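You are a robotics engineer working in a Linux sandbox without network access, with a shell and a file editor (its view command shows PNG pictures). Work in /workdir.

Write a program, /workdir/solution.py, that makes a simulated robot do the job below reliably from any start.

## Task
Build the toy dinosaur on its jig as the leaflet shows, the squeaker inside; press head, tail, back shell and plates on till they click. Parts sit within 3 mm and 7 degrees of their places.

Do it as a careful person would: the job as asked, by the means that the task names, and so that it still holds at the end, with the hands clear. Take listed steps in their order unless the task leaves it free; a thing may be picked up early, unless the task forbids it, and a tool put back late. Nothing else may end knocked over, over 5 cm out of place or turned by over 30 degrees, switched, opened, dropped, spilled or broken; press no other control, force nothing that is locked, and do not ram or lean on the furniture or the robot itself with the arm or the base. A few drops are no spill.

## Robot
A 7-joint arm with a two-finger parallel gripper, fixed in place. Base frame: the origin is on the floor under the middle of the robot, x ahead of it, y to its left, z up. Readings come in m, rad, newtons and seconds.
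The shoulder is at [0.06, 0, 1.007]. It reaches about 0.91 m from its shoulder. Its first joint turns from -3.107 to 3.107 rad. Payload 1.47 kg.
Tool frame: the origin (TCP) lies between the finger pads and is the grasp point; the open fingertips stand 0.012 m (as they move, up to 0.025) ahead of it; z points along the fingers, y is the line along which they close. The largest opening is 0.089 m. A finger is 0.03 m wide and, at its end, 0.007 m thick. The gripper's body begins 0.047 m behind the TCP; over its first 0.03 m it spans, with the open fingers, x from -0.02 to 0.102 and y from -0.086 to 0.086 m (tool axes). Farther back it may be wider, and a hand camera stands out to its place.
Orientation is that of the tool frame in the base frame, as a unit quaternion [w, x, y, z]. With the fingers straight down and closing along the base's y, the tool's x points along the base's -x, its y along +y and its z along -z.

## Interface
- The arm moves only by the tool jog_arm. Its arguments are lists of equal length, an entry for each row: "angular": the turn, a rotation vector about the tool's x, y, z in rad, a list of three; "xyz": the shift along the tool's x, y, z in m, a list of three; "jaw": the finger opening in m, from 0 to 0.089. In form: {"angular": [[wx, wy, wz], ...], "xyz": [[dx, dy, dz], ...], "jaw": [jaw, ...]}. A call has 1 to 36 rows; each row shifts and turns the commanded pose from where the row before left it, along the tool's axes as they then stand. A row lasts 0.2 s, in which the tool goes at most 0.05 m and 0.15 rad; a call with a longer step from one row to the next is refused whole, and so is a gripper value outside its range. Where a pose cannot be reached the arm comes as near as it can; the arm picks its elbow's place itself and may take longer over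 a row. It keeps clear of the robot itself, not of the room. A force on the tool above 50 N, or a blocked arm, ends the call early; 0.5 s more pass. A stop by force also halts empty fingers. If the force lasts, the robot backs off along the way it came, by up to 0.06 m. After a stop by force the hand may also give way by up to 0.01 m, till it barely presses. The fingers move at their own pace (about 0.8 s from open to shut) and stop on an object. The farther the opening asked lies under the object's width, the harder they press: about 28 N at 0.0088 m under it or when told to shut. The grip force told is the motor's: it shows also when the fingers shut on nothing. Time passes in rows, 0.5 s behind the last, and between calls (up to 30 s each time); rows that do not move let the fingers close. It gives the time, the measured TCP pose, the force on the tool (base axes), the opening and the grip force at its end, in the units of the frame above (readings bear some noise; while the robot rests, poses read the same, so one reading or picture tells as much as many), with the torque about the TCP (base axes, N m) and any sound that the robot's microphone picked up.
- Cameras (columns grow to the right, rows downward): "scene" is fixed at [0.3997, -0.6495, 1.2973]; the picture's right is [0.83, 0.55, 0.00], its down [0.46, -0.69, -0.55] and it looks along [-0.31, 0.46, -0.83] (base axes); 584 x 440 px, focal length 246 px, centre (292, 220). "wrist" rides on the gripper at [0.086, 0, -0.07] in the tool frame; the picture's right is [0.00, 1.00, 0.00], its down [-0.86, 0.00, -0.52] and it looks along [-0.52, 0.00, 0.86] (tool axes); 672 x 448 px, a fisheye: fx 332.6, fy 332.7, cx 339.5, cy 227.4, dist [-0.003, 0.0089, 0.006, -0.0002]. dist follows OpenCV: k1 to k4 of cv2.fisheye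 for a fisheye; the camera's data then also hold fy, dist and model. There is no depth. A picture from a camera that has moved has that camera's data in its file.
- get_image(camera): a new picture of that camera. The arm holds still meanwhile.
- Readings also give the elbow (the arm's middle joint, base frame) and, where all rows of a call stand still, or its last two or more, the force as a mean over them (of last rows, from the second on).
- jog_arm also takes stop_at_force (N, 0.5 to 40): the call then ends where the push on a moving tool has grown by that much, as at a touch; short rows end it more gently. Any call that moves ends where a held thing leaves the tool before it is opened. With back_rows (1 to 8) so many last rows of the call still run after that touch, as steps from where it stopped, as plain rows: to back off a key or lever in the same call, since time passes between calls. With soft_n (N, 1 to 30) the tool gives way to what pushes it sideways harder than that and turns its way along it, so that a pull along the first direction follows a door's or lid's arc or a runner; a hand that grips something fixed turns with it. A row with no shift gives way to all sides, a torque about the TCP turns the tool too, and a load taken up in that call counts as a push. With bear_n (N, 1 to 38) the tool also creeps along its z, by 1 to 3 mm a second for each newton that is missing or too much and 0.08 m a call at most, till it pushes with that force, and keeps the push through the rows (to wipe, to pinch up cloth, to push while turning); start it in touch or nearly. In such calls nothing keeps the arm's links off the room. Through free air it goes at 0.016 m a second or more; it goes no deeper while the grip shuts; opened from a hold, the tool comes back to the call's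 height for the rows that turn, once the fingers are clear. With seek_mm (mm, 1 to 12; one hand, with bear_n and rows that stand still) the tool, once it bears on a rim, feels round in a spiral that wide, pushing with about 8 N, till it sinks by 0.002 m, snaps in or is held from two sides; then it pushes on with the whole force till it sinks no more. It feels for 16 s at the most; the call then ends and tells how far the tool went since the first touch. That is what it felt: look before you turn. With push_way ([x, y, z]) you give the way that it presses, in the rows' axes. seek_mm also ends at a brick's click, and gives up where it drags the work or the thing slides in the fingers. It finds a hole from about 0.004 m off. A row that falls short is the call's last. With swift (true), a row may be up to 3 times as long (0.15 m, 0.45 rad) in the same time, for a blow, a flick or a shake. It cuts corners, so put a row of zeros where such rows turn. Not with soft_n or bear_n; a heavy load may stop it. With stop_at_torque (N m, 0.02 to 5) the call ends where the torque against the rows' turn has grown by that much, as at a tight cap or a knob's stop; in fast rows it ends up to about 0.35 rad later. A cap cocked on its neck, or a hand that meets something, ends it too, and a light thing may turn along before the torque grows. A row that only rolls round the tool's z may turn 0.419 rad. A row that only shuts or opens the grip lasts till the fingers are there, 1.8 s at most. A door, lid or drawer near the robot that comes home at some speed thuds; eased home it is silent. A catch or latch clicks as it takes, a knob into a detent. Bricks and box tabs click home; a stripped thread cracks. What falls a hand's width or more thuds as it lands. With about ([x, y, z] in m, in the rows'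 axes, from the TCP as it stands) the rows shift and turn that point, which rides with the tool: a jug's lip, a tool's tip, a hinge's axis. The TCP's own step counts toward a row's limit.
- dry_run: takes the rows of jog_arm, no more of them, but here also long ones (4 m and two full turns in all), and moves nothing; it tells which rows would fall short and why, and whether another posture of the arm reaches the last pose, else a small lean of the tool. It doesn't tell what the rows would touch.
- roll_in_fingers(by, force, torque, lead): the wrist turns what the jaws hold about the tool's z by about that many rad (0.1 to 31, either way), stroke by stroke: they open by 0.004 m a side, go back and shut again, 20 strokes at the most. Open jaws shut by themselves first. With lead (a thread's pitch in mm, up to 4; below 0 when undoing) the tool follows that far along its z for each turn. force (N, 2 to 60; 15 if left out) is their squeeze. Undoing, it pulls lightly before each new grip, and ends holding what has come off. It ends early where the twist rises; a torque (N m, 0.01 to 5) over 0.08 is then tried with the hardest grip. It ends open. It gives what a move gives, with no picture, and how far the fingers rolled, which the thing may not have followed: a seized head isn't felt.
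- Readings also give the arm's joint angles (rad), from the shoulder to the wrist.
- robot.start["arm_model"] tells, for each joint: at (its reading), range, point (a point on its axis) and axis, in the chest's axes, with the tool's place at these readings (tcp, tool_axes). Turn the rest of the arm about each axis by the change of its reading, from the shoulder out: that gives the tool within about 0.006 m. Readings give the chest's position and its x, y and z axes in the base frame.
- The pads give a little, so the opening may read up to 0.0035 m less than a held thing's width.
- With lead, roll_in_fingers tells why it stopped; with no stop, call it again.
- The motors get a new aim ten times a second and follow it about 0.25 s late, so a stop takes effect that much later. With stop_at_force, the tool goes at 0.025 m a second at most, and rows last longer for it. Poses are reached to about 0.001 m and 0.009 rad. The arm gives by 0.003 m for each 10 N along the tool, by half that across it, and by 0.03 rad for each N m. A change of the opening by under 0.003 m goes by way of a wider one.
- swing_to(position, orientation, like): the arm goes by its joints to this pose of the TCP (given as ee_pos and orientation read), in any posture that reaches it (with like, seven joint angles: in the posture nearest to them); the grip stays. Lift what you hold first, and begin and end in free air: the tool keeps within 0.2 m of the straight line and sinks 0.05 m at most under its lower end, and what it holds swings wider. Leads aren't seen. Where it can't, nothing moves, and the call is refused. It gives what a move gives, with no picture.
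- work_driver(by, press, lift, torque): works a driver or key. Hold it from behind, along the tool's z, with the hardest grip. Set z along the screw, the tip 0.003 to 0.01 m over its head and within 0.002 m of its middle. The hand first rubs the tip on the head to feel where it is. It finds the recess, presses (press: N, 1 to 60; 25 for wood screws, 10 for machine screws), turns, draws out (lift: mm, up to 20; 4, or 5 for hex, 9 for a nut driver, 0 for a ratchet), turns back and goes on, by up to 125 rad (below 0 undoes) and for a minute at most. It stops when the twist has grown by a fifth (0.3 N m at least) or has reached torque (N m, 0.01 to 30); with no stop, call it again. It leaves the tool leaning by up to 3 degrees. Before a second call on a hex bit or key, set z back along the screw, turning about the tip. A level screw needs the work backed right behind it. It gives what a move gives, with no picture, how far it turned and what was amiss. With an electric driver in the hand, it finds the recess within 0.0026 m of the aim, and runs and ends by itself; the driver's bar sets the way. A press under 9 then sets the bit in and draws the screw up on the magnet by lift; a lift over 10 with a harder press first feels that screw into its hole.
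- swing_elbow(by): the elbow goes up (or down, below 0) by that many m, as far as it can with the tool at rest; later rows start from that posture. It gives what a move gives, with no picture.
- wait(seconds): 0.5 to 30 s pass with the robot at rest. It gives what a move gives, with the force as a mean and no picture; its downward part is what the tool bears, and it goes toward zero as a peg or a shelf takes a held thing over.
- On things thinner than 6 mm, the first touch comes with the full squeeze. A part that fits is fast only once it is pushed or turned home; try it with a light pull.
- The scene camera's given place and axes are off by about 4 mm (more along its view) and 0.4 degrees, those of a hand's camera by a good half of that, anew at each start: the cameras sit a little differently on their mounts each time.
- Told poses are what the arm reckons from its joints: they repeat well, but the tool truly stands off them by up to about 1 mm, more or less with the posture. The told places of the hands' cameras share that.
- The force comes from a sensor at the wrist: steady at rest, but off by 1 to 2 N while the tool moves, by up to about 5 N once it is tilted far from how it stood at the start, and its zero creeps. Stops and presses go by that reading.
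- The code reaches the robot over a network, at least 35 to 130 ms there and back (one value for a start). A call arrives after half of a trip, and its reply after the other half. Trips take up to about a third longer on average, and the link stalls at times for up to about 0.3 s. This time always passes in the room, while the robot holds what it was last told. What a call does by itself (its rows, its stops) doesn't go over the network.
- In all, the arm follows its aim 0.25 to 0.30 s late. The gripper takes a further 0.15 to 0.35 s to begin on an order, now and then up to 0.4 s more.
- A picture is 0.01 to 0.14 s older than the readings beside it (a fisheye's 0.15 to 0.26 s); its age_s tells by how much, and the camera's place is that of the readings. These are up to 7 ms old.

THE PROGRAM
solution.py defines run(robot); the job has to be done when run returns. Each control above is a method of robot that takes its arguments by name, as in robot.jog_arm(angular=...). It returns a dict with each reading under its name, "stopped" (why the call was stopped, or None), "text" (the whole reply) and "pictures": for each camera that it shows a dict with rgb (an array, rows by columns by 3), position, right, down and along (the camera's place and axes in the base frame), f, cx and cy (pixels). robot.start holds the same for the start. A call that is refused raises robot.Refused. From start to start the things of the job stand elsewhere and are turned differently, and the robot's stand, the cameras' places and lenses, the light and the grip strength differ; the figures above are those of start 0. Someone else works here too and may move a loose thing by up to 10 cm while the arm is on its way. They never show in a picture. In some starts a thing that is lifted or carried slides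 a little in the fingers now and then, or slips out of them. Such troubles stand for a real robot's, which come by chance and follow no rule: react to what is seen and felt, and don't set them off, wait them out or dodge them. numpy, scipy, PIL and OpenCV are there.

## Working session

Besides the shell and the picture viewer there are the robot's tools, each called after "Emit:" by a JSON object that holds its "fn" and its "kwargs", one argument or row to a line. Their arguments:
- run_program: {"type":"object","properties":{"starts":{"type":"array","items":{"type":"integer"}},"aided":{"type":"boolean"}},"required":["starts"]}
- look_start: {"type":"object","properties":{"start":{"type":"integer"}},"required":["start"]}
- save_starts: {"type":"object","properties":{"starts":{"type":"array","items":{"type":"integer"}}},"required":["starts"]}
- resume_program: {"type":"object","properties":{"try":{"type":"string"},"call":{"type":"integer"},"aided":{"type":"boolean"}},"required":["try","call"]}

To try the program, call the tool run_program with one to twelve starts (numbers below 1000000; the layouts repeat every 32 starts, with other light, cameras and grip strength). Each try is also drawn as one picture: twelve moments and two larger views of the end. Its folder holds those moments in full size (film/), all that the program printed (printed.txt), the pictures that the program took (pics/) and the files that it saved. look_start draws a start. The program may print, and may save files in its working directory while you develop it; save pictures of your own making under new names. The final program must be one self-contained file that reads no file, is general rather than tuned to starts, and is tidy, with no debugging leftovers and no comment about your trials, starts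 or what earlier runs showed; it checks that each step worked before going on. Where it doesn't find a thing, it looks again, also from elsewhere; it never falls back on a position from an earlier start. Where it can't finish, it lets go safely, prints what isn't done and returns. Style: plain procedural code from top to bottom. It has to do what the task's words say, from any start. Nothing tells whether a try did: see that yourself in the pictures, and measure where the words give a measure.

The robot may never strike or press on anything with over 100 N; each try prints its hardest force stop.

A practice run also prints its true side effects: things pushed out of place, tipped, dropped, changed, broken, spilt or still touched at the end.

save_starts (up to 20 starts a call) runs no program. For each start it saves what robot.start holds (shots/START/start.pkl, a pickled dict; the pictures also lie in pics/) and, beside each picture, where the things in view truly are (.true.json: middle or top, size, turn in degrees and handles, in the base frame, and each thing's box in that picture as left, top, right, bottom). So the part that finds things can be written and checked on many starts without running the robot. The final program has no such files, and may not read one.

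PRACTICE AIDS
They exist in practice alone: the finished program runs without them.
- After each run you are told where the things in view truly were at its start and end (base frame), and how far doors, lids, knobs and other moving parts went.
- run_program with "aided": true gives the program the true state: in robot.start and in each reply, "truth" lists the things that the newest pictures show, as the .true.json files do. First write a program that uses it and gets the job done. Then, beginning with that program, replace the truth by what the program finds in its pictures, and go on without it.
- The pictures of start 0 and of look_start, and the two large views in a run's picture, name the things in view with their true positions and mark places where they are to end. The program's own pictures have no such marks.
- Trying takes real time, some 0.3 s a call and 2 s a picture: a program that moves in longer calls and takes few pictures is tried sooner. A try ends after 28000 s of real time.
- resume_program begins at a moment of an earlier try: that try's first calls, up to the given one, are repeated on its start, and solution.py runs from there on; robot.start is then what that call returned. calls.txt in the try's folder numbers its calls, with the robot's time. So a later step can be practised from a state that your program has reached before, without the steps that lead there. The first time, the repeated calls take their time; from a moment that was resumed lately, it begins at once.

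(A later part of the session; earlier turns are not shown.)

Emit:
{"fn": "run_program", "kwargs": {
  "starts": [12],
  "aided": true
}}

```text
start 12: the program crashed; ended at 8 s after 4 calls; force stops 0; side effects: none; picture: runs/020_start12/film.png
truly, at the start (base frame, m): figure jig middle [0.46, -0.145, 0.75], turned -90.0 degrees; cream belly shell middle [0.313, 0.175, 0.759], turned 78.0 degrees; dinosaur leg middle [0.544, -0.316, 0.76], turned -120.0 degrees; dinosaur leg middle [0.337, -0.137, 0.754], turned -136.0 degrees; dinosaur leg middle [0.603, -0.276, 0.754], turned -61.0 degrees; dinosaur leg middle [0.416, -0.412, 0.76], turned -79.0 degrees; black squeaker middle [0.636, -0.399, 0.752], turned 87.0 degrees; dinosaur head middle [0.321, -0.078, 0.755], turned 9.0 degrees; dinosaur tail middle [0.636, 0.15, 0.755], turned -102.0 degrees; teal back shell middle [0.486, 0.256, 0.765], turned -157.0 degrees; small red back plate middle [0.621, -0.211, 0.754], turned -127.0 degrees; medium red back plate middle [0.554, -0.259, 0.758], turned -92.0 degrees; large red back plate middle [0.518, -0.405, 0.769], turned -90.0 degrees; medium red back plate middle [0.474, -0.46, 0.764], turned 38.0 degrees; small red back plate middle [0.501, -0.588, 0.754], turned 142.0 degrees; white parts board middle [0.46, -0.405, 0.749], turned -90.0 degrees
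truly, at the end (base frame, m): figure jig middle [0.46, -0.145, 0.75], turned -90.0 degrees; cream belly shell middle [0.313, 0.175, 0.759], turned 78.0 degrees; dinosaur leg middle [0.544, -0.316, 0.76], turned -120.0 degrees; dinosaur leg middle [0.337, -0.137, 0.754], turned -136.0 degrees; dinosaur leg middle [0.603, -0.276, 0.754], turned -61.0 degrees; dinosaur leg middle [0.416, -0.412, 0.76], turned -79.0 degrees; black squeaker middle [0.636, -0.399, 0.752], turned 87.0 degrees; dinosaur head middle [0.321, -0.078, 0.755], turned 9.0 degrees; dinosaur tail middle [0.636, 0.15, 0.755], turned -102.0 degrees; teal back shell middle [0.486, 0.256, 0.765], turned -157.0 degrees; small red back plate middle [0.621, -0.211, 0.754], turned -127.0 degrees; medium red back plate middle [0.554, -0.259, 0.758], turned -92.0 degrees; large red back plate middle [0.518, -0.405, 0.769], turned -90.0 degrees; medium red back plate middle [0.474, -0.46, 0.764], turned 38.0 degrees; small red back plate middle [0.501, -0.588, 0.754], turned 142.0 degrees; dinosaur leaflet middle [0.809, -0.189, 0.873], turned -79.0 degrees
Traceback (most recent call last):
  File "solution.py", line 1937, in run
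    try: _run(robot)
         ~~~~^^^^^^^
  File "solution.py", line 1856, in run
    if not survey():
           ~~~~~~^^
  File "solution.py", line 1696, in survey
    views = overview()
  File "solution.py", line 1886, in g
    r=f(*a,**k)
  File "solution.py", line 1099, in overview
    views = [take_view()]
             ~~~~~~~~~^^
  File "solution.py", line 867, in take_view
    picture = note(state["robot"].get_image(camera="wrist"))["pictures"]["wrist"]
              ~~~~^^^^^^^^^^^^^^^^^^^^^^^^^^^^^^^^^^^^^^^^^^
  File "solution.py", line 1886, in g
    r=f(*a,**k)
  File "solution.py", line 806, in note
    w, x, y, z = reply["orientation"]
                 ~~~~~^^^^^^^^^^^^^^^
KeyError: 'orientation'
```

```bash
cd /workdir; cat mk.sh; wc -l src/*.py; cat src/0_head.py src/f_motion.py dev/trace.py
```

```text
#!/bin/sh
# usage: mk.sh [dev file ...]  -> solution.py
cd /workdir; cat src/*.py "$@" > solution.py; python3 -m py_compile solution.py && wc -l solution.py
   91 src/0_head.py
   54 src/a_geom.py
  180 src/b_shapes.py
  284 src/c_vision.py
   69 src/d_arm.py
  122 src/e_room.py
  175 src/f_motion.py
  142 src/g_survey.py
  185 src/h_parts.py
  173 src/i_plan.py
  200 src/j_handle.py
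  196 src/z_run.py
 1871 total
"""Builds the toy dinosaur on its jig: legs, belly shell, squeaker, head, tail, back shell and five plates.

Everything is found with the wrist camera, by fitting the parts' shapes to the edges in its pictures. Each part is
gripped in a way that suits both where it lies and where it goes, is measured again in the hand, is set in by feel,
and is checked by sight (and by its click) before the next one is fetched.
"""
import cv2
import numpy as np
from scipy import ndimage
from scipy.spatial import ConvexHull, cKDTree
from scipy.spatial.transform import Rotation

MM = 0.001
UP = np.array([0.0, 0.0, 1.0])

# The toy, in mm. On the jig and on the shells x points to the head.
LEG_SPOTS = ((34.4, 15.7), (34.4, -15.7), (-34.4, 19.2), (-34.4, -19.2))
POST_X = 36.3
# The places in the leaflet's order: the step, the part, what bears it, and its x, y, z and turn (degrees) on that.
PLACES = ([(0, "leg", "jig", x, y, 14, 0) for x, y in LEG_SPOTS]
          + [(1, "belly", "jig", 0, 0, 32.9, 0), (2, "squeaker", "belly", 0, 0, 22, 0), (3, "head", "belly", POST_X, 0, 22, 0),
             (3, "tail", "belly", -POST_X, 0, 22, 180), (4, "back", "belly", 0, 0, 31, 0)]
          + [(5, size + " plate", "back", x, 0, z, 0) for size, x, z in (
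              ("small", -44.3, 27.5), ("medium", -23.1, 31.5), ("large", 0, 32.2), ("medium", 23.1, 31.5), ("small", 44.3, 27.5))])
RAIL_Y = 58.2
RAIL_SLOTS = (("medium plate", -76.1, 5.45), ("small plate", -38.05, 4.45), ("large plate", 0, 6.45),
              ("small plate", 38.05, 4.45), ("medium plate", 76.1, 5.45))
FLAT_TOPS = {"jig": [(95, 55, 0, 14)], "tray": [(148, 88, 0, 4)], "board": [(100, 85, 0, 6), (95.2, 11.1, RAIL_Y, 18)]}
# What tells one end from the other (red arrow, hole, orange top): its place and radius, and how it shows.
MARKS = {"jig": ((75.6, 0, 14.1), 6, "redness"), "belly": ((22.0, 0, 22.2), 5.5, "redness"),
         "leg": ((0, 0, 28), 7.5, "level"), "squeaker": ((0, 0, 25), 11, "level")}
MARK_CONTRAST = 0.2
USUAL_MAT = np.array([-0.23, -0.13, 4.86])
PLATES = ("small plate", "medium plate", "large plate")
ROUND = ("leg", "squeaker")
TWO_WAY = PLATES + ("back",)
# A small part also fits inside a big one's outline, so the big ones get a start.
SIZE_BONUS = {"back": 0.2, "head": 0.1, "tail": 0.09}
CLICKING = PLATES + ("head", "tail", "back")
# For each part: how far above its seat it meets the socket, how near to its seat it is surely in, and the height on
# its axis at which fingertips press on it (mm).
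SOCKETS = {"leg": (6, 3.2, 28), "belly": (10, 4.5, 27), "squeaker": (5, 2.5, 25), "head": (14, 9, 15), "tail": (14, 9, 15),
           "back": (8, 3.8, 42.3), "small plate": (11, 6.5, 29), "medium plate": (11, 6.5, 36), "large plate": (11, 6.5, 43)}
# Where a part meets a rim, it is tried this far aside (mm, along and across the camera's line).
FEELERS = ((0, 0), (1.3, 0), (-1.3, 0), (0, 1.3), (0, -1.3), (2.5, 0), (-2.5, 0), (1.5, 2), (-1.5, 2), (-1.5, -2), (1.5, -2))
PARTS_BY_COLOUR = {"teal": ("back", "head", "tail", "leg"), "red": PLATES, "black": ("squeaker",), "cream": ("belly",)}

# Grips: a cost, the closing line's turn about the part's z and x (degrees), the x and z of the pinch, the width there,
# and how far the fingertips may reach past the pinch, the best first (mm).
GRIPS = {
    "leg": [(0, 0, 0, 0, 20, 22.5, (8, 5, 3)), (4, 0, 90, 0, 14, 28, (5,))],
    "squeaker": [(0, 0, 0, 0, 18, 25.8, (6, 4.5, 3)), (4, 0, 90, 0, 12.5, 25, (5,))],
    "belly": [(0, 0, 0, 0, 33, 58.6, (9, 6, 3))] + [(4, 0, roll, 0, 29, 60, (7, 4)) for roll in (-20, -10, 10, 20)],
    "back": [(0, 0, 0, 0, 14, 59, (6, 4, 2))] + [(4, 0, roll, 0, 13, 60, (5, 3)) for roll in (-14, -8, 8, 14)],
    "head": [(0, 0, 0, 0, 11, 18.3, (5, 3, 1.5)), (2, 0, 0, 53, 14, 27, (9, 6, 3))]
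            + [(4, 0, roll, 53, 14, 27.4, (6, 3)) for roll in (-20, -10, 10, 20)],
    "tail": [(0, 0, 0, 0, 11, 18.6, (5, 3, 1.5)), (2, 0, 0, 42, 8, 15, (5, 3))]
            + [(4, 0, roll, 42, 8, 15.2, (3, 1.5)) for roll in (-10, 10)] + [(4, spin, 0, 0, 11, 18.8, (5, 3)) for spin in (-20, 20)],
    "small plate": [(0, 0, 0, 0, 17.6, 10, (5, 3.6, 2.5)), (2.5, 90, 0, 0, 17.6, 15.8, (4, 2.5)), (6, 0, 90, 0, 14.5, 29, (3,))],
    "medium plate": [(0, 0, 0, 0, 20.4, 10, (7, 5, 3)), (2.5, 90, 0, 0, 20.4, 19.2, (4, 2.5)), (6, 0, 90, 0, 18, 36, (3,))],
    "large plate": [(0, 0, 0, 0, 23.2, 10, (9, 6, 3)), (2.5, 90, 0, 0, 23.2, 22.2, (4, 2.5)), (6, 0, 90, 0, 21.5, 43, (3,))],
}
# Where the fingers can't follow a part all the way in, they may let go higher: heights (mm) and their costs.
LET_GO = {"head": ((5, 0),), "tail": ((5, 0),), "leg": ((0, 0), (2, 1)), "squeaker": ((0, 0), (2, 1)),
          **{plate: ((0, 0), (2, 0.6), (4, 1.4)) for plate in PLATES}}

# What the big things look like from above: a colour between an outer and an inner oblong (half sizes and y, in mm).
FOOTPRINTS = {"leaflet": [("pale", (208, 15, 15), (0, 0, 0)), ("mat", (235, 22, -5), (214, 50, 46))],
              "tray": [("yellow", (154, 94, 0), (142, 82, 0)), ("pale", (135, 75, 0), (0, 0, 0))],
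              "board": [("pale", (98, 83, 0), (0, 0, 0)), ("mat", (115, 100, 0), (103, 88, 0))],
              "jig": [("pale", (93, 53, 0), (0, 0, 0)), ("mat", (110, 70, 0), (98, 58, 0))]}

# The robot.
UPPER_ARM, FOREARM, WRIST_OFFSET, HAND_LENGTH = 0.2977, 0.3512, 0.076, 0.247
UPPER_ARM_BEND, FOREARM_BEND = 0.1773, 0.2225
SHOULDER_HEIGHT = 0.267
WIDE_OPEN = 0.089
SEEN_BOXES = 6
HAND_SLACK = np.array([0, 0] + [3] * 10) * MM
MOUNT_DOUBT = np.array([0.004, 0.004, 0.005, 0.008, 0.008, 0.008])
VIEW_DOUBT = 0.3 * MM

# Maps of the room.
CELL, MAP_CELLS = 0.005, 520
TRAVEL_HEIGHT = 0.06

MOST_FAILURES = 8

state = {}




# ---------------------------------------------------------------- moving

def note(reply):
    w, x, y, z = reply["orientation"]
    state["tool"] = pose(reply["ee_pos"], Rotation.from_quat([x, y, z, w]).as_matrix())
    state["gap"], state["joints"] = reply["finger_gap"], np.array(reply["joint angles"])
    state["sounds"] = state.get("sounds", "") + str(reply.get("heard") or "")
    return reply


def between(a, b, share):
    return pose(a[:3, 3] + share * (b[:3, 3] - a[:3, 3]), a[:3, :3] @ turn(share * turn_vector(inverse(a) @ b)))


def jog(poses, **options):
    """Leads the tool through these poses, a row for each."""
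    steps = [inverse(a) @ b for a, b in zip([state["tool"]] + poses, poses)]
    return note(state["robot"].jog_arm(angular=[turn_vector(step).tolist() for step in steps],
                                       xyz=[step[:3, 3].tolist() for step in steps],
                                       jaw=[float(state["jaw"])] * len(steps), **options))


def slide(T, stride=0.025, rest=0, **options):
    """Takes the tool straight to a pose, at most a stride in each row."""
    start = state["tool"]
    far, wide = np.linalg.norm(T[:3, 3] - start[:3, 3]), np.linalg.norm(turn_vector(inverse(start) @ T))
    rows = int(np.clip(np.ceil(max(far / stride, wide / 0.08)), 1, 36 - rest))
    return jog([between(start, T, (i + 1) / rows) for i in range(rows)] + [T] * rest, **options)


def set_jaw(opening):
    opening = np.clip(opening, 0, WIDE_OPEN)
    if opening != state["jaw"]:
        state["jaw"] = opening
        jog([state["tool"]])


def push_down(depth, force):
    """Lowers the tool slowly. Tells whether it met that much force on the way."""
    return bool(slide(shifted(state["tool"], -UP * depth), stride=0.003, stop_at_force=force)["stopped"])


def swing(T, joints):
    """Goes to a pose by the joints or, where the robot refuses that, by rows along the same way."""
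    x, y, z, w = Rotation.from_matrix(T[:3, :3]).as_quat().tolist()
    try:
        reply = note(state["robot"].swing_to(position=T[:3, 3].tolist(), orientation=[w, x, y, z], like=joints.tolist()))
    except state["robot"].Refused:
        rows = int(np.abs(joints - state["joints"]).sum() / 0.05) + 2
        way = [arm_at(passing)[0] for passing in np.linspace(state["joints"], joints, rows)[1:]] + [T]
        for first in range(0, len(way), 36):
            reply = jog(way[first:first + 36])
            if reply["stopped"]:
                break
    return not reply["stopped"] and miss(T) < 0.004


def miss(T):
    """How far the tool is from a pose, a radian counting as 0.1 m."""
    return np.linalg.norm(state["tool"][:3, 3] - T[:3, 3]) + 0.1 * np.linalg.norm(turn_vector(inverse(state["tool"]) @ T))


def take_view():
    note(state["robot"].wait(seconds=0.5))
    picture = note(state["robot"].get_image(camera="wrist"))["pictures"]["wrist"]
    return make_view(picture, state["tool"], state["gap"])


def downward(azimuth):
    """The tool's axes with the fingers straight down and the camera toward this azimuth."""
    return turn(UP * azimuth) @ np.diag([1.0, -1.0, -1.0])


def bearing(point):
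    return np.arctan2(point[1] - state["shoulder"][1], point[0] - state["shoulder"][0])


def aimed_at(point, distance, R):
    """The tool pose with these axes whose camera looks at the point from this far."""
    camera = pose(R=R) @ state["mount"]
    return pose(point - distance * camera[:3, 2] - camera[:3, 3], R)


def posture_cost(posture):
    """Larger for postures near full reach, near a joint's end or with the wrist straight or over."""
    joints = posture["joints"]
    return (2 * ramp(-posture["spare"], -0.02, -0.002) + 2 * ramp(abs(joints[6]), 2.5, 3.0)
            + 2 * ramp(-abs(joints[5]), -0.35, -0.1) * ramp(abs(np.sin(joints[4])), 0.05, 0.3) + ramp(abs(joints[4]), 1.2, 2.5)
            + ramp(-joints[1], 0.55, 0.9))


def nearest_posture(T, joints):
    return min(postures(T), key=lambda posture: np.abs(posture["joints"] - joints).sum(), default=None)


def carried_cloud():
    cloud, held = hand_cloud(state["gap"]), state["held"]
    return cloud if held is None else np.vstack([cloud, carry(held["in_hand"], held["shape"]["skin"][::4])])


def way_is_free(sky, cloud, a, b):
    for joints in np.linspace(a, b, int(np.abs(b - a).max() / 0.04) + 2):
        T, elbow, wrist = arm_at(joints)
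        if headroom(sky, cloud, T, elbow, wrist) < -0.003 or np.linalg.norm((T[:3, 3] - state["shoulder"])[:2]) < 0.17:
            return False
    return True


def route(sky, cloud, start, goal):
    """The lowest free way from one posture to another, as the postures to pass; None if there is none."""
    def raised(joints, lift, reach):
        T = arm_at(joints)[0]
        out = (T[:3, 3] - state["shoulder"]) * [1, 1, 0]
        for inward in np.linalg.norm(out) - min(reach, np.linalg.norm(out)) + np.array([0, 0.02, 0.05, 0.1]):
            posture = nearest_posture(shifted(T, lift * UP - inward * unit(out)), joints)
            if posture:
                return posture["joints"]
        return joints

    if way_is_free(sky, cloud, start, goal):
        return [goal]
    for lift, reach in ((0.03, 1), (0.06, 1), (0.05, 0.6), (0.1, 1), (0.1, 0.5), (0.16, 1), (0.16, 0.42), (0.3, 0.4)):
        a, b = raised(start, lift, reach), raised(goal, lift, reach)
        for stops in ([a, goal], [b, goal], [a, b, goal]):
            if all(way_is_free(sky, cloud, *leg) for leg in zip([start] + stops, stops)):
                return stops
    return None


def rise():
    """Takes the hand straight up into free air."""
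    lack = -headroom(skyline(but=[state["held"]]), carried_cloud(), *arm_at(state["joints"]))
    if lack > 0.002:
        slide(shifted(state["tool"], UP * min(lack + 0.004, 0.15)))


def travel(T, joints):
    """Takes the tool through free air to a pose in a given posture. Tells whether it got there."""
    rise()
    stops = route(skyline(but=[state["held"]]), carried_cloud(), state["joints"], joints)
    for stop in stops or []:
        pieces = int(np.abs(stop - state["joints"])[:6].max() / 1.1) + 1
        for passing in np.linspace(state["joints"], stop, pieces + 1)[1:]:
            if not swing(T if np.allclose(passing, joints) else arm_at(passing)[0], passing):
                return False
    return stops is not None


def look_at(point, earlier=(), distance=0.2, tilts=(0, 0.35, 0.7, 0.95), azimuth=None):
    """Takes a picture of a point from a free place nearby, from another side than the earlier views saw it."""
    sky, cloud, out = skyline(but=[state["held"]]), carried_cloud(), bearing(point)
    screens = [carry(thing["T"], thing["shape"]["triangles"]) for thing in things("leaflet")]
    options = []
    for tilt in tilts:
        for side in out + 0.5 * np.arange(-5, 6):
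            R = turn(tilt * np.array([np.sin(out), -np.cos(out), 0])) @ downward(side)
            along = R @ state["mount"][:3, 2]
            alike = sum(6 * ramp(-np.arccos(np.clip(along @ unit(point - camera_of(view)[:3, 3]), -1, 1)), -0.6, 0) for view in earlier)
            aside = 0 if azimuth is None else 2 * abs(wrap(side - azimuth))
            for farther in (0, 0.04, 0.09) if along[2] < -0.6 else ():
                T = aimed_at(point, distance + farther, R)
                options += [(alike + aside + 2 * abs(tilt) + 30 * farther + posture_cost(posture)
                             + 0.4 * np.abs(posture["joints"] - state["joints"]).max(), T, posture) for posture in postures(T)]
    tries = 0
    for cost, T, posture in sorted(options, key=lambda option: option[0]):
        eye = carry(T, state["mount"][:3, 3])
        if headroom(sky, cloud, T, posture["elbow"], posture["wrist"]) > 0 and not any(hidden(point[None], eye, screen)[0] for screen in screens):
            if travel(T, posture["joints"]):
                return take_view()
            tries += 1
            if tries == 6:
                break
    return None


# dev tracing
import pickle, time
np.set_printoptions(precision=1,suppress=True,linewidth=220)
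KIND={'figure jig':'jig','cream belly shell':'belly','dinosaur leg':'leg','black squeaker':'squeaker','dinosaur head':'head','dinosaur tail':'tail','teal back shell':'back','small red back plate':'small plate','medium red back plate':'medium plate','large red back plate':'large plate','white parts board':'board','tray of dinosaur shells':'tray','dinosaur leaflet':'leaflet'}
LOG={'views':[],'n':0,'t':0,'calls':0}; TF=open('trace.txt','w')
def say(*a): print(f"{LOG['t']:.0f}s c{LOG['calls']} v{len(LOG['views'])}",*a,file=TF,flush=True)
def brief(t): return None if not t else f"{t['kind']} {middle_of(t)*1000} q{t['quality']:.2f} L{np.degrees(lean(t['T'])):.0f} h{np.degrees(heading(t['T'])):.0f}{'' if t['sure'] else ' UNSURE'}"
def slim(): return [{k:v for k,v in t.items() if k not in('shape','views')} for t in state['things']]
def wrapf(name,after=None,before=None):
    f=globals()[name]
    def g(*a,**k):
        pre=before(*a,**k) if before else None
        r=f(*a,**k)
        if after:
            m=after(r,pre,*a,**k)
            if m is not None: say(name,m)
        return r
    globals()[name]=g
def _n(r,pre,reply):
    LOG['t']=reply['time_s']; LOG['calls']+=1; LOG['last']=reply
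    if reply.get('heard'): say('HEARD',reply['heard'])
    if reply.get('stopped') and 'changed by as much' not in reply['stopped']: say('STOPPED',reply['stopped'][:150])
wrapf('note',_n)
def _v(r,pre,picture,tool,gap):
    r['n']=len(LOG['views'])
    LOG['views'].append({'picture':dict(picture,rgb=cv2.imencode('.png',picture['rgb'])[1]),'tool':tool,'gap':gap,'joints':state['joints'],'things':slim(),'mount_fix':state['mount_fix'],'truth':LOG['last'].get('truth')})
wrapf('make_view',_v)
def tdiff(t):
    tr=[x for x in (LOG['last'].get('truth') or []) if t and np.linalg.norm(middle_of(t)-x['centre'])<0.02 and KIND[x['name']] not in FOOTPRINTS]
    x=min(tr,key=lambda x:np.linalg.norm(middle_of(t)-x['centre']),default=None)
    return '' if x is None else f" truth {KIND[x['name']] if KIND[x['name']]!=t['kind'] else ''}{(middle_of(t)-x['centre'])*1000} L{x['tilt']}"
wrapf('calibrate',lambda r,p,v:f"{r} {brief(things('jig')[0])} mount {state['mount_fix'][:3,3]*1000}")
wrapf('inspect',lambda r,p,point,colour,reach=0.07:f"{colour} {point*1000} r{reach} -> {brief(r)} views {len(r['views']) if r else ''}{tdiff(r)}")
def desc(p):
    if not p: return 'NONE'
    g=p['grip']; tl=lambda T:np.degrees(np.arccos(-T[2,2].clip(-1,1)))
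    return f"{'' if 'bearers' not in p else 'RAIL ' if p['bearers'] else 'STAGE%.0f '%np.degrees(lean(p['place']['goal']))}c{p['cost']:.1f}(p{p['pick']['cost']:.1f} q{p['place']['cost']:.1f}) y{g['style']} s{g['pinch'][0]*1000:.0f} d{(tip_reach(g['width'])-g['pinch'][2])*1000:.0f} t{tl(p['pick']['tool']):.0f}/{tl(p['place']['tool']):.0f} m{(p['pick']['opening']-g['width'])*500:.0f}"
wrapf('plan_step',lambda r,p,part,goals:part['kind']+' '+desc(r))
wrapf('travel',lambda r,p,T,j:None if r else f"FAILED miss {miss(T)*1000:.1f} goal {T[:3,3]*1000} j {j} at {state['joints']}")
wrapf('look_at',lambda r,p,point,*a,**k:None if r else f"NO VIEW {point*1000}")
wrapf('has_stayed',lambda r,p,part:None if r and np.linalg.norm(middle_of(part)-p)<0.001 else f"{r} {(middle_of(part)-p)*1000}",lambda part:middle_of(part))
wrapf('come_down',lambda r,p,tool,o:'FAILED at %.1f'%((state['tool'][2,3]-tool[2,3])*1000) if r is None else None if r is tool and miss(tool)<0.001 else f"floor {(r[2,3]-tool[2,3])*1000:.1f} miss {(state['tool'][:3,3]-r[:3,3])*1000}")
wrapf('pick_up',lambda r,p,part,g,pick:f"{r} gap {state['gap']*1000:.1f}/{g['width']*1000:.1f}")
def _m(r,pre,part,view,s):
    d=part['in_hand']@inverse(pre); m=carry(pre,part['shape']['middle'])
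    LOG['m']=f"hand q{r:.2f} {(carry(d,m)-m)*1000} {np.degrees(turn_vector(d))}"
    T=state['tool']@part['in_hand']; LOG['m']+=tdiff(dict(part,T=T))
wrapf('measure_in_hand',_m,lambda part,v,s:part['in_hand'])
wrapf('aim',lambda r,p,part,goal,b:f"{LOG.get('m')} goal {None if r is None else (r[:3,3]-goal[:3,3])*1000}")
def _p(r,pre,d,f):
    h=state['held']; LOG['push']=LOG.get('push','')+f" {f}N:{(pre-state['tool'][2,3])*1000:.1f}{'' if r else '!'}"
wrapf('push_down',_p,lambda d,f:state['tool'][2,3])
def _s(r,pre,part,goal,b): return f"{'FAILED' if r is None else 'ok'} short {short_of(part,goal if r is None else r)*1000:.1f} F{LOG['last']['force']}{LOG.pop('push','')}"
wrapf('set_in',_s,lambda *a:LOG.pop('push',''))
wrapf('deliver',lambda r,p,*a:None if r else f"FAILED gap {state['gap']*1000:.1f}")
wrapf('give_up',lambda r,p,*a:f"lost_at {state['lost_at']}")
wrapf('press',lambda r,p,part,c:f"{part['kind']} {clicked()}{LOG.pop('push','')}",lambda *a:LOG.pop('push',''))
wrapf('sits',lambda r,p,place,v:f"{place['kind']} {r} {(inverse(goal_of(place))@place['part']['T'])[:3,3]*1000} {np.degrees(wrap(heading(place['part']['T'])-heading(goal_of(place)))) if place['kind'] not in ROUND else 0:.1f}")
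wrapf('refit',lambda r,p,b,v,s:'FAILED '+b[0]['kind'] if r is None else None)
wrapf('overview',lambda r,p:'')
_run=run
def run(robot):
    LOG['start']={k:v for k,v in robot.start.items()}
    try: _run(robot)
    finally:
        say('END cpu',time.process_time(),[(p['kind'],p['failures']) for p in state['places'] if p['failures']])
        LOG.update(table={k:state.get(k) for k in('table','table_size','walls')}); LOG.pop('last'); pickle.dump(LOG,open('log.pkl','wb'))
```

```bash
cd /workdir && cat src/a_geom.py src/b_shapes.py src/d_arm.py src/e_room.py
```

```text
# ---------------------------------------------------------------- geometry

def unit(v):
    return v / np.maximum(np.linalg.norm(v, axis=-1, keepdims=True), 1e-12)


def wrap(angle):
    return (angle + np.pi) % (2 * np.pi) - np.pi


def turn(vector):
    return Rotation.from_rotvec(vector).as_matrix()


def turn_vector(R):
    return Rotation.from_matrix(R[:3, :3]).as_rotvec()


def pose(place=(0, 0, 0), R=np.eye(3)):
    T = np.eye(4)
    T[:3, :3], T[:3, 3] = R, place
    return T


def flat_pose(x, y, z, yaw=0.0):
    return pose((x, y, z), turn(UP * yaw))


def inverse(T):
    return pose(-T[:3, :3].T @ T[:3, 3], T[:3, :3].T)


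def carry(T, points):
    return np.asarray(points) @ T[:3, :3].T + T[:3, 3]


def shifted(T, by):
    return pose(T[:3, 3] + by, T[:3, :3])


def heading(T):
    return np.arctan2(T[1, 0], T[0, 0])


def lean(T):
    return np.arccos(np.clip(T[2, 2], -1, 1))


def shortest_turn(a, b):
    """The rotation vector that takes direction a to direction b."""
    axis = np.cross(a, b)
    return unit(axis) * np.arctan2(np.linalg.norm(axis), np.dot(a, b))


# ---------------------------------------------------------------- shapes of the parts (built in mm, kept in m)

def loft(sections, caps=(True, True)):
    """A solid skinned over closed sections with equal numbers of corners."""
    sections = np.asarray(sections, float)
    count, n = sections.shape[:2]
    points, faces = list(sections.reshape(-1, 3)), []
    for i in range(count - 1):
        for j in range(n):
            a, b = i * n + j, i * n + (j + 1) % n
            faces += [(a, b, b + n), (a, b + n, a + n)]
    if caps[0]:
        faces += [(len(points), (j + 1) % n, j) for j in range(n)]
        points.append(sections[0].mean(0))
    if caps[1]:
        faces += [(len(points), (count - 1) * n + j, (count - 1) * n + (j + 1) % n) for j in range(n)]
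        points.append(sections[-1].mean(0))
    return np.array(points), np.array(faces)


def oval(a, b, z, x=0.0, y=0.0, n=24, power=2.0):
    t = (np.arange(n) + 0.5) * 2 * np.pi / n
    c, s = np.cos(t), np.sin(t)
    grow = 1 + np.pi ** 2 / (3 * n ** 2)
    return np.column_stack([x + grow * a * np.sign(c) * np.abs(c) ** (2 / power),
                            y + grow * b * np.sign(s) * np.abs(s) ** (2 / power), np.full(n, z)])


def oblong(a, b, z, x=0.0, y=0.0):
    return np.array([[x + a, y - b, z], [x + a, y + b, z], [x - a, y + b, z], [x - a, y - b, z]], float)


def turned(profile, x=0.0, y=0.0, n=24, caps=(True, True)):
    return loft([oval(r, r, z, x, y, n) for r, z in profile], caps)


def tube(stations, power):
    """A solid along x from stations of (x, half width, lowest z, highest z)."""
    return loft([oval(w, (high - low) / 2, x, 0, (high + low) / 2, 20, power)[:, [2, 0, 1]]
                 for x, w, low, high in stations])


def block(a, b, low, high, x=0.0, y=0.0):
    return loft([oblong(a, b, low, x, y), oblong(a, b, high, x, y)])


def surface_points(triangles, spacing):
    found = []
    for a, b, c in triangles:
        m, n = (int(np.ceil(np.linalg.norm(side) / (0.7 * spacing))) + 1 for side in (b - a, c - a))
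        u, v = np.meshgrid(np.linspace(0, 1, max(m, n)), np.linspace(0, 1, max(m, n)))
        inside = u + v <= 1.0001
        found.append(a + u[inside, None] * (b - a) + v[inside, None] * (c - a))
    found = np.concatenate(found)
    return found[np.unique(np.round(found / spacing), axis=0, return_index=True)[1]]


def make_shape(colour, solids, marks=(), blinds=(), crease=1.2, spacing=2.0):
    """Joins solids, marks (closed lines on an upward face) and blinds (solids that only hide) into one shape."""
    points, edges, sides, triangles = [], [], [], []
    for corners, faces in solids:
        base = len(points)
        points += list(corners)
        triangles.append(corners[faces])
        a, b, c = triangles[-1].transpose(1, 0, 2)
        owners = {}
        for face, normal in zip(faces + base, unit(np.cross(b - a, c - a))):
            for edge in zip(face, np.roll(face, 1)):
                owners.setdefault(tuple(sorted(edge)), []).append(normal)
        edges += [edge for edge, pair in owners.items() if len(pair) == 2]
        sides += [pair for pair in owners.values() if len(pair) == 2]
    sharp = [np.dot(*pair) < np.cos(crease) for pair in sides]
    for line in marks:
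        base = len(points)
        points += list(np.asarray(line, float))
        edges += [(base + j, base + (j + 1) % len(line)) for j in range(len(line))]
        sides += [[UP, UP]] * len(line)
        sharp += [True] * len(line)
    body = surface_points(np.concatenate(triangles), spacing) * MM
    triangles = np.concatenate(triangles + [corners[faces] for corners, faces in blinds])
    points, skin = np.array(points) * MM, surface_points(triangles, spacing) * MM
    low, high = points.min(0), points.max(0)
    axis = np.argmax(high - low)
    cuts = np.linspace(low[axis], high[axis], 5 if high[axis] - low[axis] > 0.06 else 3)
    slabs = [body[(body[:, axis] > a - spacing * MM) & (body[:, axis] < b + spacing * MM)] for a, b in zip(cuts, cuts[1:])]
    return {"colour": colour, "points": points, "edges": np.array(edges), "sides": np.array(sides),
            "sharp": np.array(sharp), "triangles": triangles * MM, "skin": skin, "middle": (low + high) / 2,
            "radius": np.linalg.norm(high - low) / 2, "slabs": [slab[ConvexHull(slab).vertices] for slab in slabs]}


def jig_shape():
    rings = [turned([(15.35, 14), (15.35, 20), (15, 20), (12.65, 18.6), (12.65, 14)], x, y, 28, (False, False))
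             for x, y in LEG_SPOTS]
    marks = [oval(r, r, 14.05, x, y, 28) for x, y in LEG_SPOTS for r in (15.5, 12.5)]
    marks.append([(72.7, 5.1, 14.1), (80.7, 0, 14.1), (72.7, -5.1, 14.1)])
    return make_shape(None, [block(95, 55, 0, 14)] + rings, marks, spacing=3)


def belly_wall(side):
    """One of the two walls between the belly shell's hollow and its outside."""
    sections = []
    for z, a, b in ((22, 60.65, 29.2), (27.3, 63, 29.7), (32.7, 63.95, 29.75), (38, 64.5, 29.8)):
        t = np.linspace(np.arcsin((10 / b) ** 1.4), np.pi - np.arcsin((8.5 / b) ** 1.4), 21)
        line = np.column_stack([a * np.sign(np.cos(t)) * np.abs(np.cos(t)) ** (1 / 1.4), b * np.sin(t) ** (1 / 1.4)])
        line = np.vstack([line, [(-48.2, 8.5), (-48.2, 20), (48.2, 20), (48.2, 10)]])
        sections.append(np.column_stack([line * [1, side], np.full(25, z)])[::side])
    points, faces = loft(sections, (False, False))
    top = np.array([(24, 0, 23), (23, 10, 22), (22, 20, 21)] + [(23 - (i >= 10), i, i + 1) for i in range(20)])
    return points, np.vstack([faces, 75 + (top if side > 0 else (24 - top)[:, ::-1])])


def belly_shape():
    hull = [oval(a, b, z, n=40, power=2.8) for z, a, b in ((8.3, 49.1, 22), (13, 54.7, 26.6), (17, 58.2, 27.85), (22, 60.65, 29.2))]
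    solids = [loft(hull, (True, False)), belly_wall(1), belly_wall(-1),
              turned([(15.55, 22), (15.55, 26.85), (13.25, 25), (13.25, 22)], caps=(False, False))]
    solids += [turned([(r, 22), (r, 33), (r - 1, 35.9)], x, 0, 12, (False, True)) for x, r in ((POST_X, 3.4), (-POST_X, 4.5))]
    solids += [turned([(2.9, 0), (4, 1.4), (4, 10)], x, y, 10, (True, False)) for x, y in LEG_SPOTS]
    floor = loft([oval(60, 29, z, power=2.8) for z in (21.8, 21.9)], (False, True))
    return make_shape("cream", solids, [[(19.2, 5, 22.2), (27.1, 0, 22.2), (19.2, -5, 22.2)]], [floor], spacing=2.5)


def back_shape():
    dome = ((6, 64.4, 29.75), (12.4, 64.05, 29.8), (18.8, 62.4, 28.8), (25.2, 59.2, 27.05), (30.5, 54.2, 24.05),
            (34.7, 48, 20.25), (37.9, 42.3, 16), (40.5, 31, 12), (42, 18.3, 6), (42.3, 12, 2))
    marks = [[(s * (x - a), -2.65, inner), (s * (x + a), -2.65, outer), (s * (x + a), 2.65, outer), (s * (x - a), 2.65, inner)]
             for x, a, inner, outer, signs in ((0, 6.3, 42.2, 42.2, (1,)), (23.1, 5.2, 41.9, 41.2, (1, -1)),
                                               (44.3, 4.2, 38.9, 34.8, (1, -1))) for s in signs]
    lip = block(40, 19.5, 0, 6)
    return make_shape("teal", [loft([oval(a, b, z, n=40, power=2.76) for z, a, b in dome])], marks, [lip], spacing=2.5)


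def hub(bore):
    return turned([(bore, 0), (9.55, 0), (9.55, 15), (bore, 15), (bore, 0)], caps=(False, False))


def head_shape():
    stations = ((7, 5.7, 0.4, 14.1), (12, 8.2, 0, 14.8), (22, 9.15, 0, 14.8), (32, 9.4, 0, 15.9), (40, 10.4, 0, 21.3),
                (48, 12.65, 0, 26.5), (52.7, 13.7, 0, 29.9), (66, 13.25, 0, 26), (74, 11.1, 0.9, 20.3),
                (80, 8.75, 1.6, 15.7), (82.9, 5.7, 2.9, 12.7))
    return make_shape("teal", [hub(3.5), tube(stations, 2.9)], crease=1.3)


def tail_shape():
    stations = ((7, 5.5, 0, 13.7), (12, 7.4, 0.2, 14.45), (25, 7.7, 0.5, 14.5), (40, 7.5, 0.8, 14.85), (50, 7.15, 2, 15.8),
                (60, 6.1, 4.6, 17.1), (70, 4.8, 9.7, 19.5), (80, 2.2, 15.6, 24), (88.3, 1, 20, 26))
    spikes = []
    for foot, point in (((62.8, 3.2, 16.6), (64.8, 8.7, 25.5)), ((74.5, 2.6, 19.8), (77, 8.7, 29.5))):
        for side in (1, -1):
            a, b = np.multiply(foot, [1, side, 1]), np.multiply(point, [1, side, 1])
            corners, faces = turned([(2.3, 0), (0.7, np.linalg.norm(b - a))], n=8)
            spikes.append((corners @ turn(shortest_turn(UP, unit(b - a))).T + a, faces))
    return make_shape("teal", [hub(4.5), tube(stations, 3.0)], blinds=spikes, crease=1.3)


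def plate_shape(tab, foot, width, height):
    blade = height - 10
    levels = ((tab - 1.4, 1.1, 0), (tab, 2.5, 1.5), (tab, 2.5, 10.1), (foot, 4.9, 10.1), (width, 4.9, 10 + 0.4 * blade),
              (0.74 * width, 4.35, 10 + 0.66 * blade), (0.85, 1.3, height))
    return make_shape("red", [loft([oblong(*level) for level in levels])], crease=0.5, spacing=1.5)


def build_shapes():
    leg = ((11, 0), (11.95, 1.5), (11.9, 8), (11.2, 14), (10.85, 20), (11.05, 28), (5.7, 28), (4.1, 26.3), (4.1, 14))
    squeaker = turned([(12.1, 0), (13.05, 1), (13.05, 23.9), (12, 25)], n=28)
    rim = [oval(a, b, z, n=56, power=14) for a, b, z in ((148, 88, 0), (155, 95, 14), (149, 89, 14), (141, 81, 4))]
    slots = [oblong(a, 2.95, 18.05, x, RAIL_Y) for kind, x, a in RAIL_SLOTS]
    sheet = loft([oblong(211, 1.5, 0), oblong(211, 1.5, 262, 0, 151)])
    strut = loft([oblong(211, 90, 0, 0, 103), oblong(211, 1, 250, 0, 150)])
    return {
        "jig": jig_shape(), "belly": belly_shape(), "back": back_shape(), "head": head_shape(), "tail": tail_shape(),
        "leg": make_shape("teal", [turned(leg, n=28)], crease=0.6),
        "squeaker": make_shape("black", [squeaker], [oval(9.55, 9.55, 25.15), oval(2.3, 2.3, 25.15, n=12)], crease=1.3),
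        "small plate": plate_shape(4, 4.7, 7.9, 29), "medium plate": plate_shape(5, 6, 9.6, 36),
        "large plate": plate_shape(6, 6.9, 11.1, 43),
        "tray": make_shape("yellow", [loft(rim)], crease=3, spacing=4),
        "board": make_shape(None, [block(100, 85, 0, 6), block(95.2, 11.1, 6.1, 18, 0, RAIL_Y)], slots, spacing=4),
        "leaflet": make_shape(None, [sheet], blinds=[strut], spacing=12),
    }


# ---------------------------------------------------------------- the arm's and the hand's shape

def tip_reach(gap):
    """How far the fingertips stand ahead of the TCP at this opening."""
    return np.sqrt(0.055 ** 2 - (gap / 2 - 0.009) ** 2) - 0.0297


def hand_boxes(gap, grow=0.0):
    """Boxes (lowest and highest corner, tool frame) round the half of the hand with y above 0."""
    y, z = gap / 2 / MM, tip_reach(gap) / MM
    boxes = np.array([
        [(-15, y, z - 40), (15, y + 7, z)],
        [(-11, y + 7, z - 42), (11, y + 14, z - 7)],
        [(-15, y + 2, z - 56), (15, y + 19, z - 38)],
        [(-11, y + 12, z - 70), (11, y + 35, z - 47)],
        [(-15, min(y + 2, y / 2 + 8), -60), (15, max(y + 14, 26), z - 50)],
        [(-20, -1, -77), (20, 52, -47)],
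        [(-31, -1, -105), (31, 54, -77)],
        [(-39, -1, -150), (39, 54, -105)],
        [(-14, 40, -100), (14, y + 42, z - 55)],
        [(70, -1, -102), (114, 18, -60)],
        [(30, -1, -140), (100, 8, -85)],
        [(-47, -1, -300), (47, 58, -150)]]) * MM
    return boxes + grow * np.array([[-1], [1]])


def arm_at(joints):
    """The tool's pose, the elbow and the wrist for these joint angles."""
    model = state["arm"]
    T, places = pose(state["chest"]), []
    for angle, point, axis in zip(joints - model["at"], model["point"], model["axis"]):
        places.append(carry(T, point))
        R = turn(unit(axis) * angle)
        T = T @ pose(point - R @ point, R)
    return T @ pose(model["tcp"], model["tool_axes"].T), places[3], places[5]


def postures(T):
    """The elbow-up postures that reach a tool pose, each as joint angles, elbow, wrist and the reach to spare."""
    x, y, z = T[:3, :3].T
    angles = np.arange(-3.05, 3.06, 0.1)

    def solve(roll):
        offset = np.cos(roll)[:, None] * x - np.sin(roll)[:, None] * y
        wrist = T[:3, 3] - HAND_LENGTH * z - WRIST_OFFSET * offset - state["shoulder"]
        span = np.linalg.norm(wrist, axis=1)
        rise, out = np.arcsin(wrist[:, 2] / span), unit(wrist * [1, 1, 0])
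        upper = rise + np.arccos(np.clip((UPPER_ARM ** 2 + span ** 2 - FOREARM ** 2) / (2 * UPPER_ARM * span), -1, 1))
        fore = rise - np.arccos(np.clip((FOREARM ** 2 + span ** 2 - UPPER_ARM ** 2) / (2 * FOREARM * span), -1, 1)) - FOREARM_BEND
        return wrist, span, out, upper, fore, np.cos(fore)[:, None] * out + np.sin(fore)[:, None] * UP, offset

    *_, forearm, offset = solve(angles)
    skew = np.einsum("ij,ij->i", forearm, np.cross(z, offset))
    at = np.flatnonzero(skew[:-1] * skew[1:] < 0)
    rolls = angles[at] + 0.1 * skew[at] / (skew[at] - skew[at + 1])
    found = []
    for roll, wrist, span, out, upper, fore, forearm, offset in zip(rolls, *solve(rolls)):
        level, hinge = np.cross(UP, out), np.cross(offset, z)
        lift = np.pi / 2 - upper - UPPER_ARM_BEND
        joints = np.array([np.arctan2(out[1], out[0]), lift, 0, np.pi / 2 - lift - fore,
                           np.arctan2(np.cross(level, hinge) @ forearm, level @ hinge),
                           np.arctan2(forearm @ offset, forearm @ z), roll])
        low, high = state["arm"]["range"].T
        if span < UPPER_ARM + FOREARM and np.all((joints > low + 0.05) & (joints < high - 0.05)):
            elbow = state["shoulder"] + UPPER_ARM * (np.cos(upper) * out + np.sin(upper) * UP)
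            found.append({"joints": joints, "elbow": elbow, "wrist": wrist + state["shoulder"], "spare": UPPER_ARM + FOREARM - span})
    return found




# ---------------------------------------------------------------- the room: what is where, and what is free

def new_thing(kind, T, quality=1.0):
    return {"kind": kind, "shape": state["shapes"][kind], "T": T, "quality": quality, "built": False, "sure": False,
            "likeness": {kind: quality}, "views": [], "looks": 0, "failures": 0, "laid": False}


def things(*kinds, but=()):
    return [thing for thing in state["things"]
            if (not kinds or thing["kind"] in kinds) and not any(thing is other for other in but)]


def loose(*kinds):
    return [thing for thing in things(*kinds) if not thing["built"] and thing["kind"] not in FOOTPRINTS]


def toy():
    """The jig and all that is built on it."""
    return [thing for thing in things() if thing["built"] or thing["kind"] == "jig"]


def members(group):
    return [(thing["shape"], thing["T"]) for thing in group]


def middle_of(thing):
    return carry(thing["T"], thing["shape"]["middle"])


def floor_under(points):
    """The height of the flat top (table, jig, tray or board) under each point."""
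    heights = np.full(len(points), state["table_height"])
    for thing in things(*FLAT_TOPS):
        local = carry(inverse(thing["T"]), points) / MM
        for a, b, y, top in FLAT_TOPS[thing["kind"]]:
            inside = (np.abs(local[:, 0]) < a) & (np.abs(local[:, 1] - y) < b)
            heights[inside] = np.maximum(heights[inside], thing["T"][2, 3] + top * MM)
    return heights


def beyond_table(points):
    """How far each point lies past the table's far edge or its sides, where walls may stand."""
    local = carry(inverse(state["table"]), points)
    return np.maximum(local[:, 0] - state["table_size"][0], np.abs(local[:, 1]) - state["table_size"][1])


def map_points(cell=CELL, count=MAP_CELLS, middle=(0, 0), z=0.0):
    steps = (np.arange(count) - count / 2 + 0.5) * cell
    x, y = np.meshgrid(steps + middle[0], steps + middle[1], indexing="ij")
    return np.dstack([x, y, np.full_like(x, z)])


def map_cells(points):
    return tuple(np.clip(points[:, :2] / CELL + MAP_CELLS / 2, 0, MAP_CELLS - 1).astype(int).T)


def skyline(but=(), least=TRAVEL_HEIGHT):
    """A map of the heights that the arm has to stay above while it travels."""
    heights = np.maximum(state["walls"], np.float32(state["table_height"] + least - 0.015))
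    for thing in things(but=but):
        points = carry(thing["T"], thing["shape"]["skin"])
        np.maximum.at(heights, map_cells(points), points[:, 2].astype(np.float32))
    return cv2.dilate(heights, cv2.getStructuringElement(cv2.MORPH_ELLIPSE, (7, 7))) + 0.015


def hand_cloud(gap):
    """Points all over the hand and what it holds, in the tool frame."""
    points = np.vstack([np.stack(np.meshgrid(*[np.linspace(a, b, int((b - a) / 0.025) + 2) for a, b in zip(low, high)]), -1).reshape(-1, 3)
                        for low, high in hand_boxes(gap)])
    return np.vstack([points, points * [1, -1, 1]])


def arm_cloud(T, elbow, wrist):
    """Points round the forearm and the wrist."""
    spine = np.vstack([np.linspace(elbow, wrist, 10), np.linspace(wrist, T[:3, 3] - HAND_LENGTH * T[:3, 2], 3)])
    rays = unit(np.array([(x, y, z) for x in (-1, 0, 1) for y in (-1, 0, 1) for z in (-1, 0)], float))
    return (spine[:, None] + 0.065 * rays).reshape(-1, 3)


def headroom(sky, cloud, T, elbow, wrist):
    """How far the hand's points and the arm stay above the skyline."""
    points = np.vstack([carry(T, cloud), arm_cloud(T, elbow, wrist)])
    return np.min(points[:, 2] - sky[map_cells(points)])


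def surroundings(point, but=()):
    """The surface points of all things near a point, each with the extra distance to keep from it."""
    clouds = [np.zeros((0, 4))]
    for thing in things(but=but):
        if thing["quality"] > 0.45 and np.linalg.norm(middle_of(thing) - point) < thing["shape"]["radius"] + 0.35:
            points = carry(thing["T"], thing["shape"]["skin"])
            clouds.append(np.column_stack([points, np.full(len(points), 0.008 if thing["kind"] == "leaflet" else 0.0)]))
    cloud = np.vstack(clouds)
    low = (cloud[:, 2] < point[2] - 0.06) | ((cloud[:, 2] < point[2]) & (np.linalg.norm(cloud[:, :3] - point, axis=1) > 0.2))
    return cloud[~low]


def box_distances(points, boxes):
    """Signed distances (boxes by points) of tool-frame points from the hand's boxes and their mirror images."""
    points = np.column_stack([points[:, 0], np.abs(points[:, 1]), points[:, 2]]).astype(np.float32)
    outside = np.maximum(boxes[:, :1].astype(np.float32) - points, points - boxes[:, 1:].astype(np.float32))
    return np.linalg.norm(np.maximum(outside, 0), axis=2) + np.minimum(outside.max(2), 0)


def floor_room(T, gap):
    """How far the hand stays above the flat tops; the parts behind the fingers count as larger."""
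    corners = hand_boxes(gap)[:, np.array(list(np.ndindex(2, 2, 2))), [0, 1, 2]].reshape(-1, 3)
    corners = carry(T, np.vstack([corners, corners * [1, -1, 1]]))
    return np.min((corners[:, 2] - floor_under(corners)).reshape(2, -1, 8) - HAND_SLACK[:, None])


def clearance(T, gap, cloud):
    """The least distance between the hand and its surroundings."""
    boxes, least, local = hand_boxes(gap), floor_room(T, gap), carry(inverse(T), cloud[:, :3])
    for group in (slice(0, 3), slice(3, None)):
        low, high = boxes[group, 0].min(0) - 0.015, boxes[group, 1].max(0) + 0.015
        near = np.all((local < high) & (local > [low[0], -high[1], low[2]]), 1)
        if near.any():
            least = min(least, np.min(box_distances(local[near], boxes[group]) - HAND_SLACK[group, None] - cloud[near, 3]))
    return least
```

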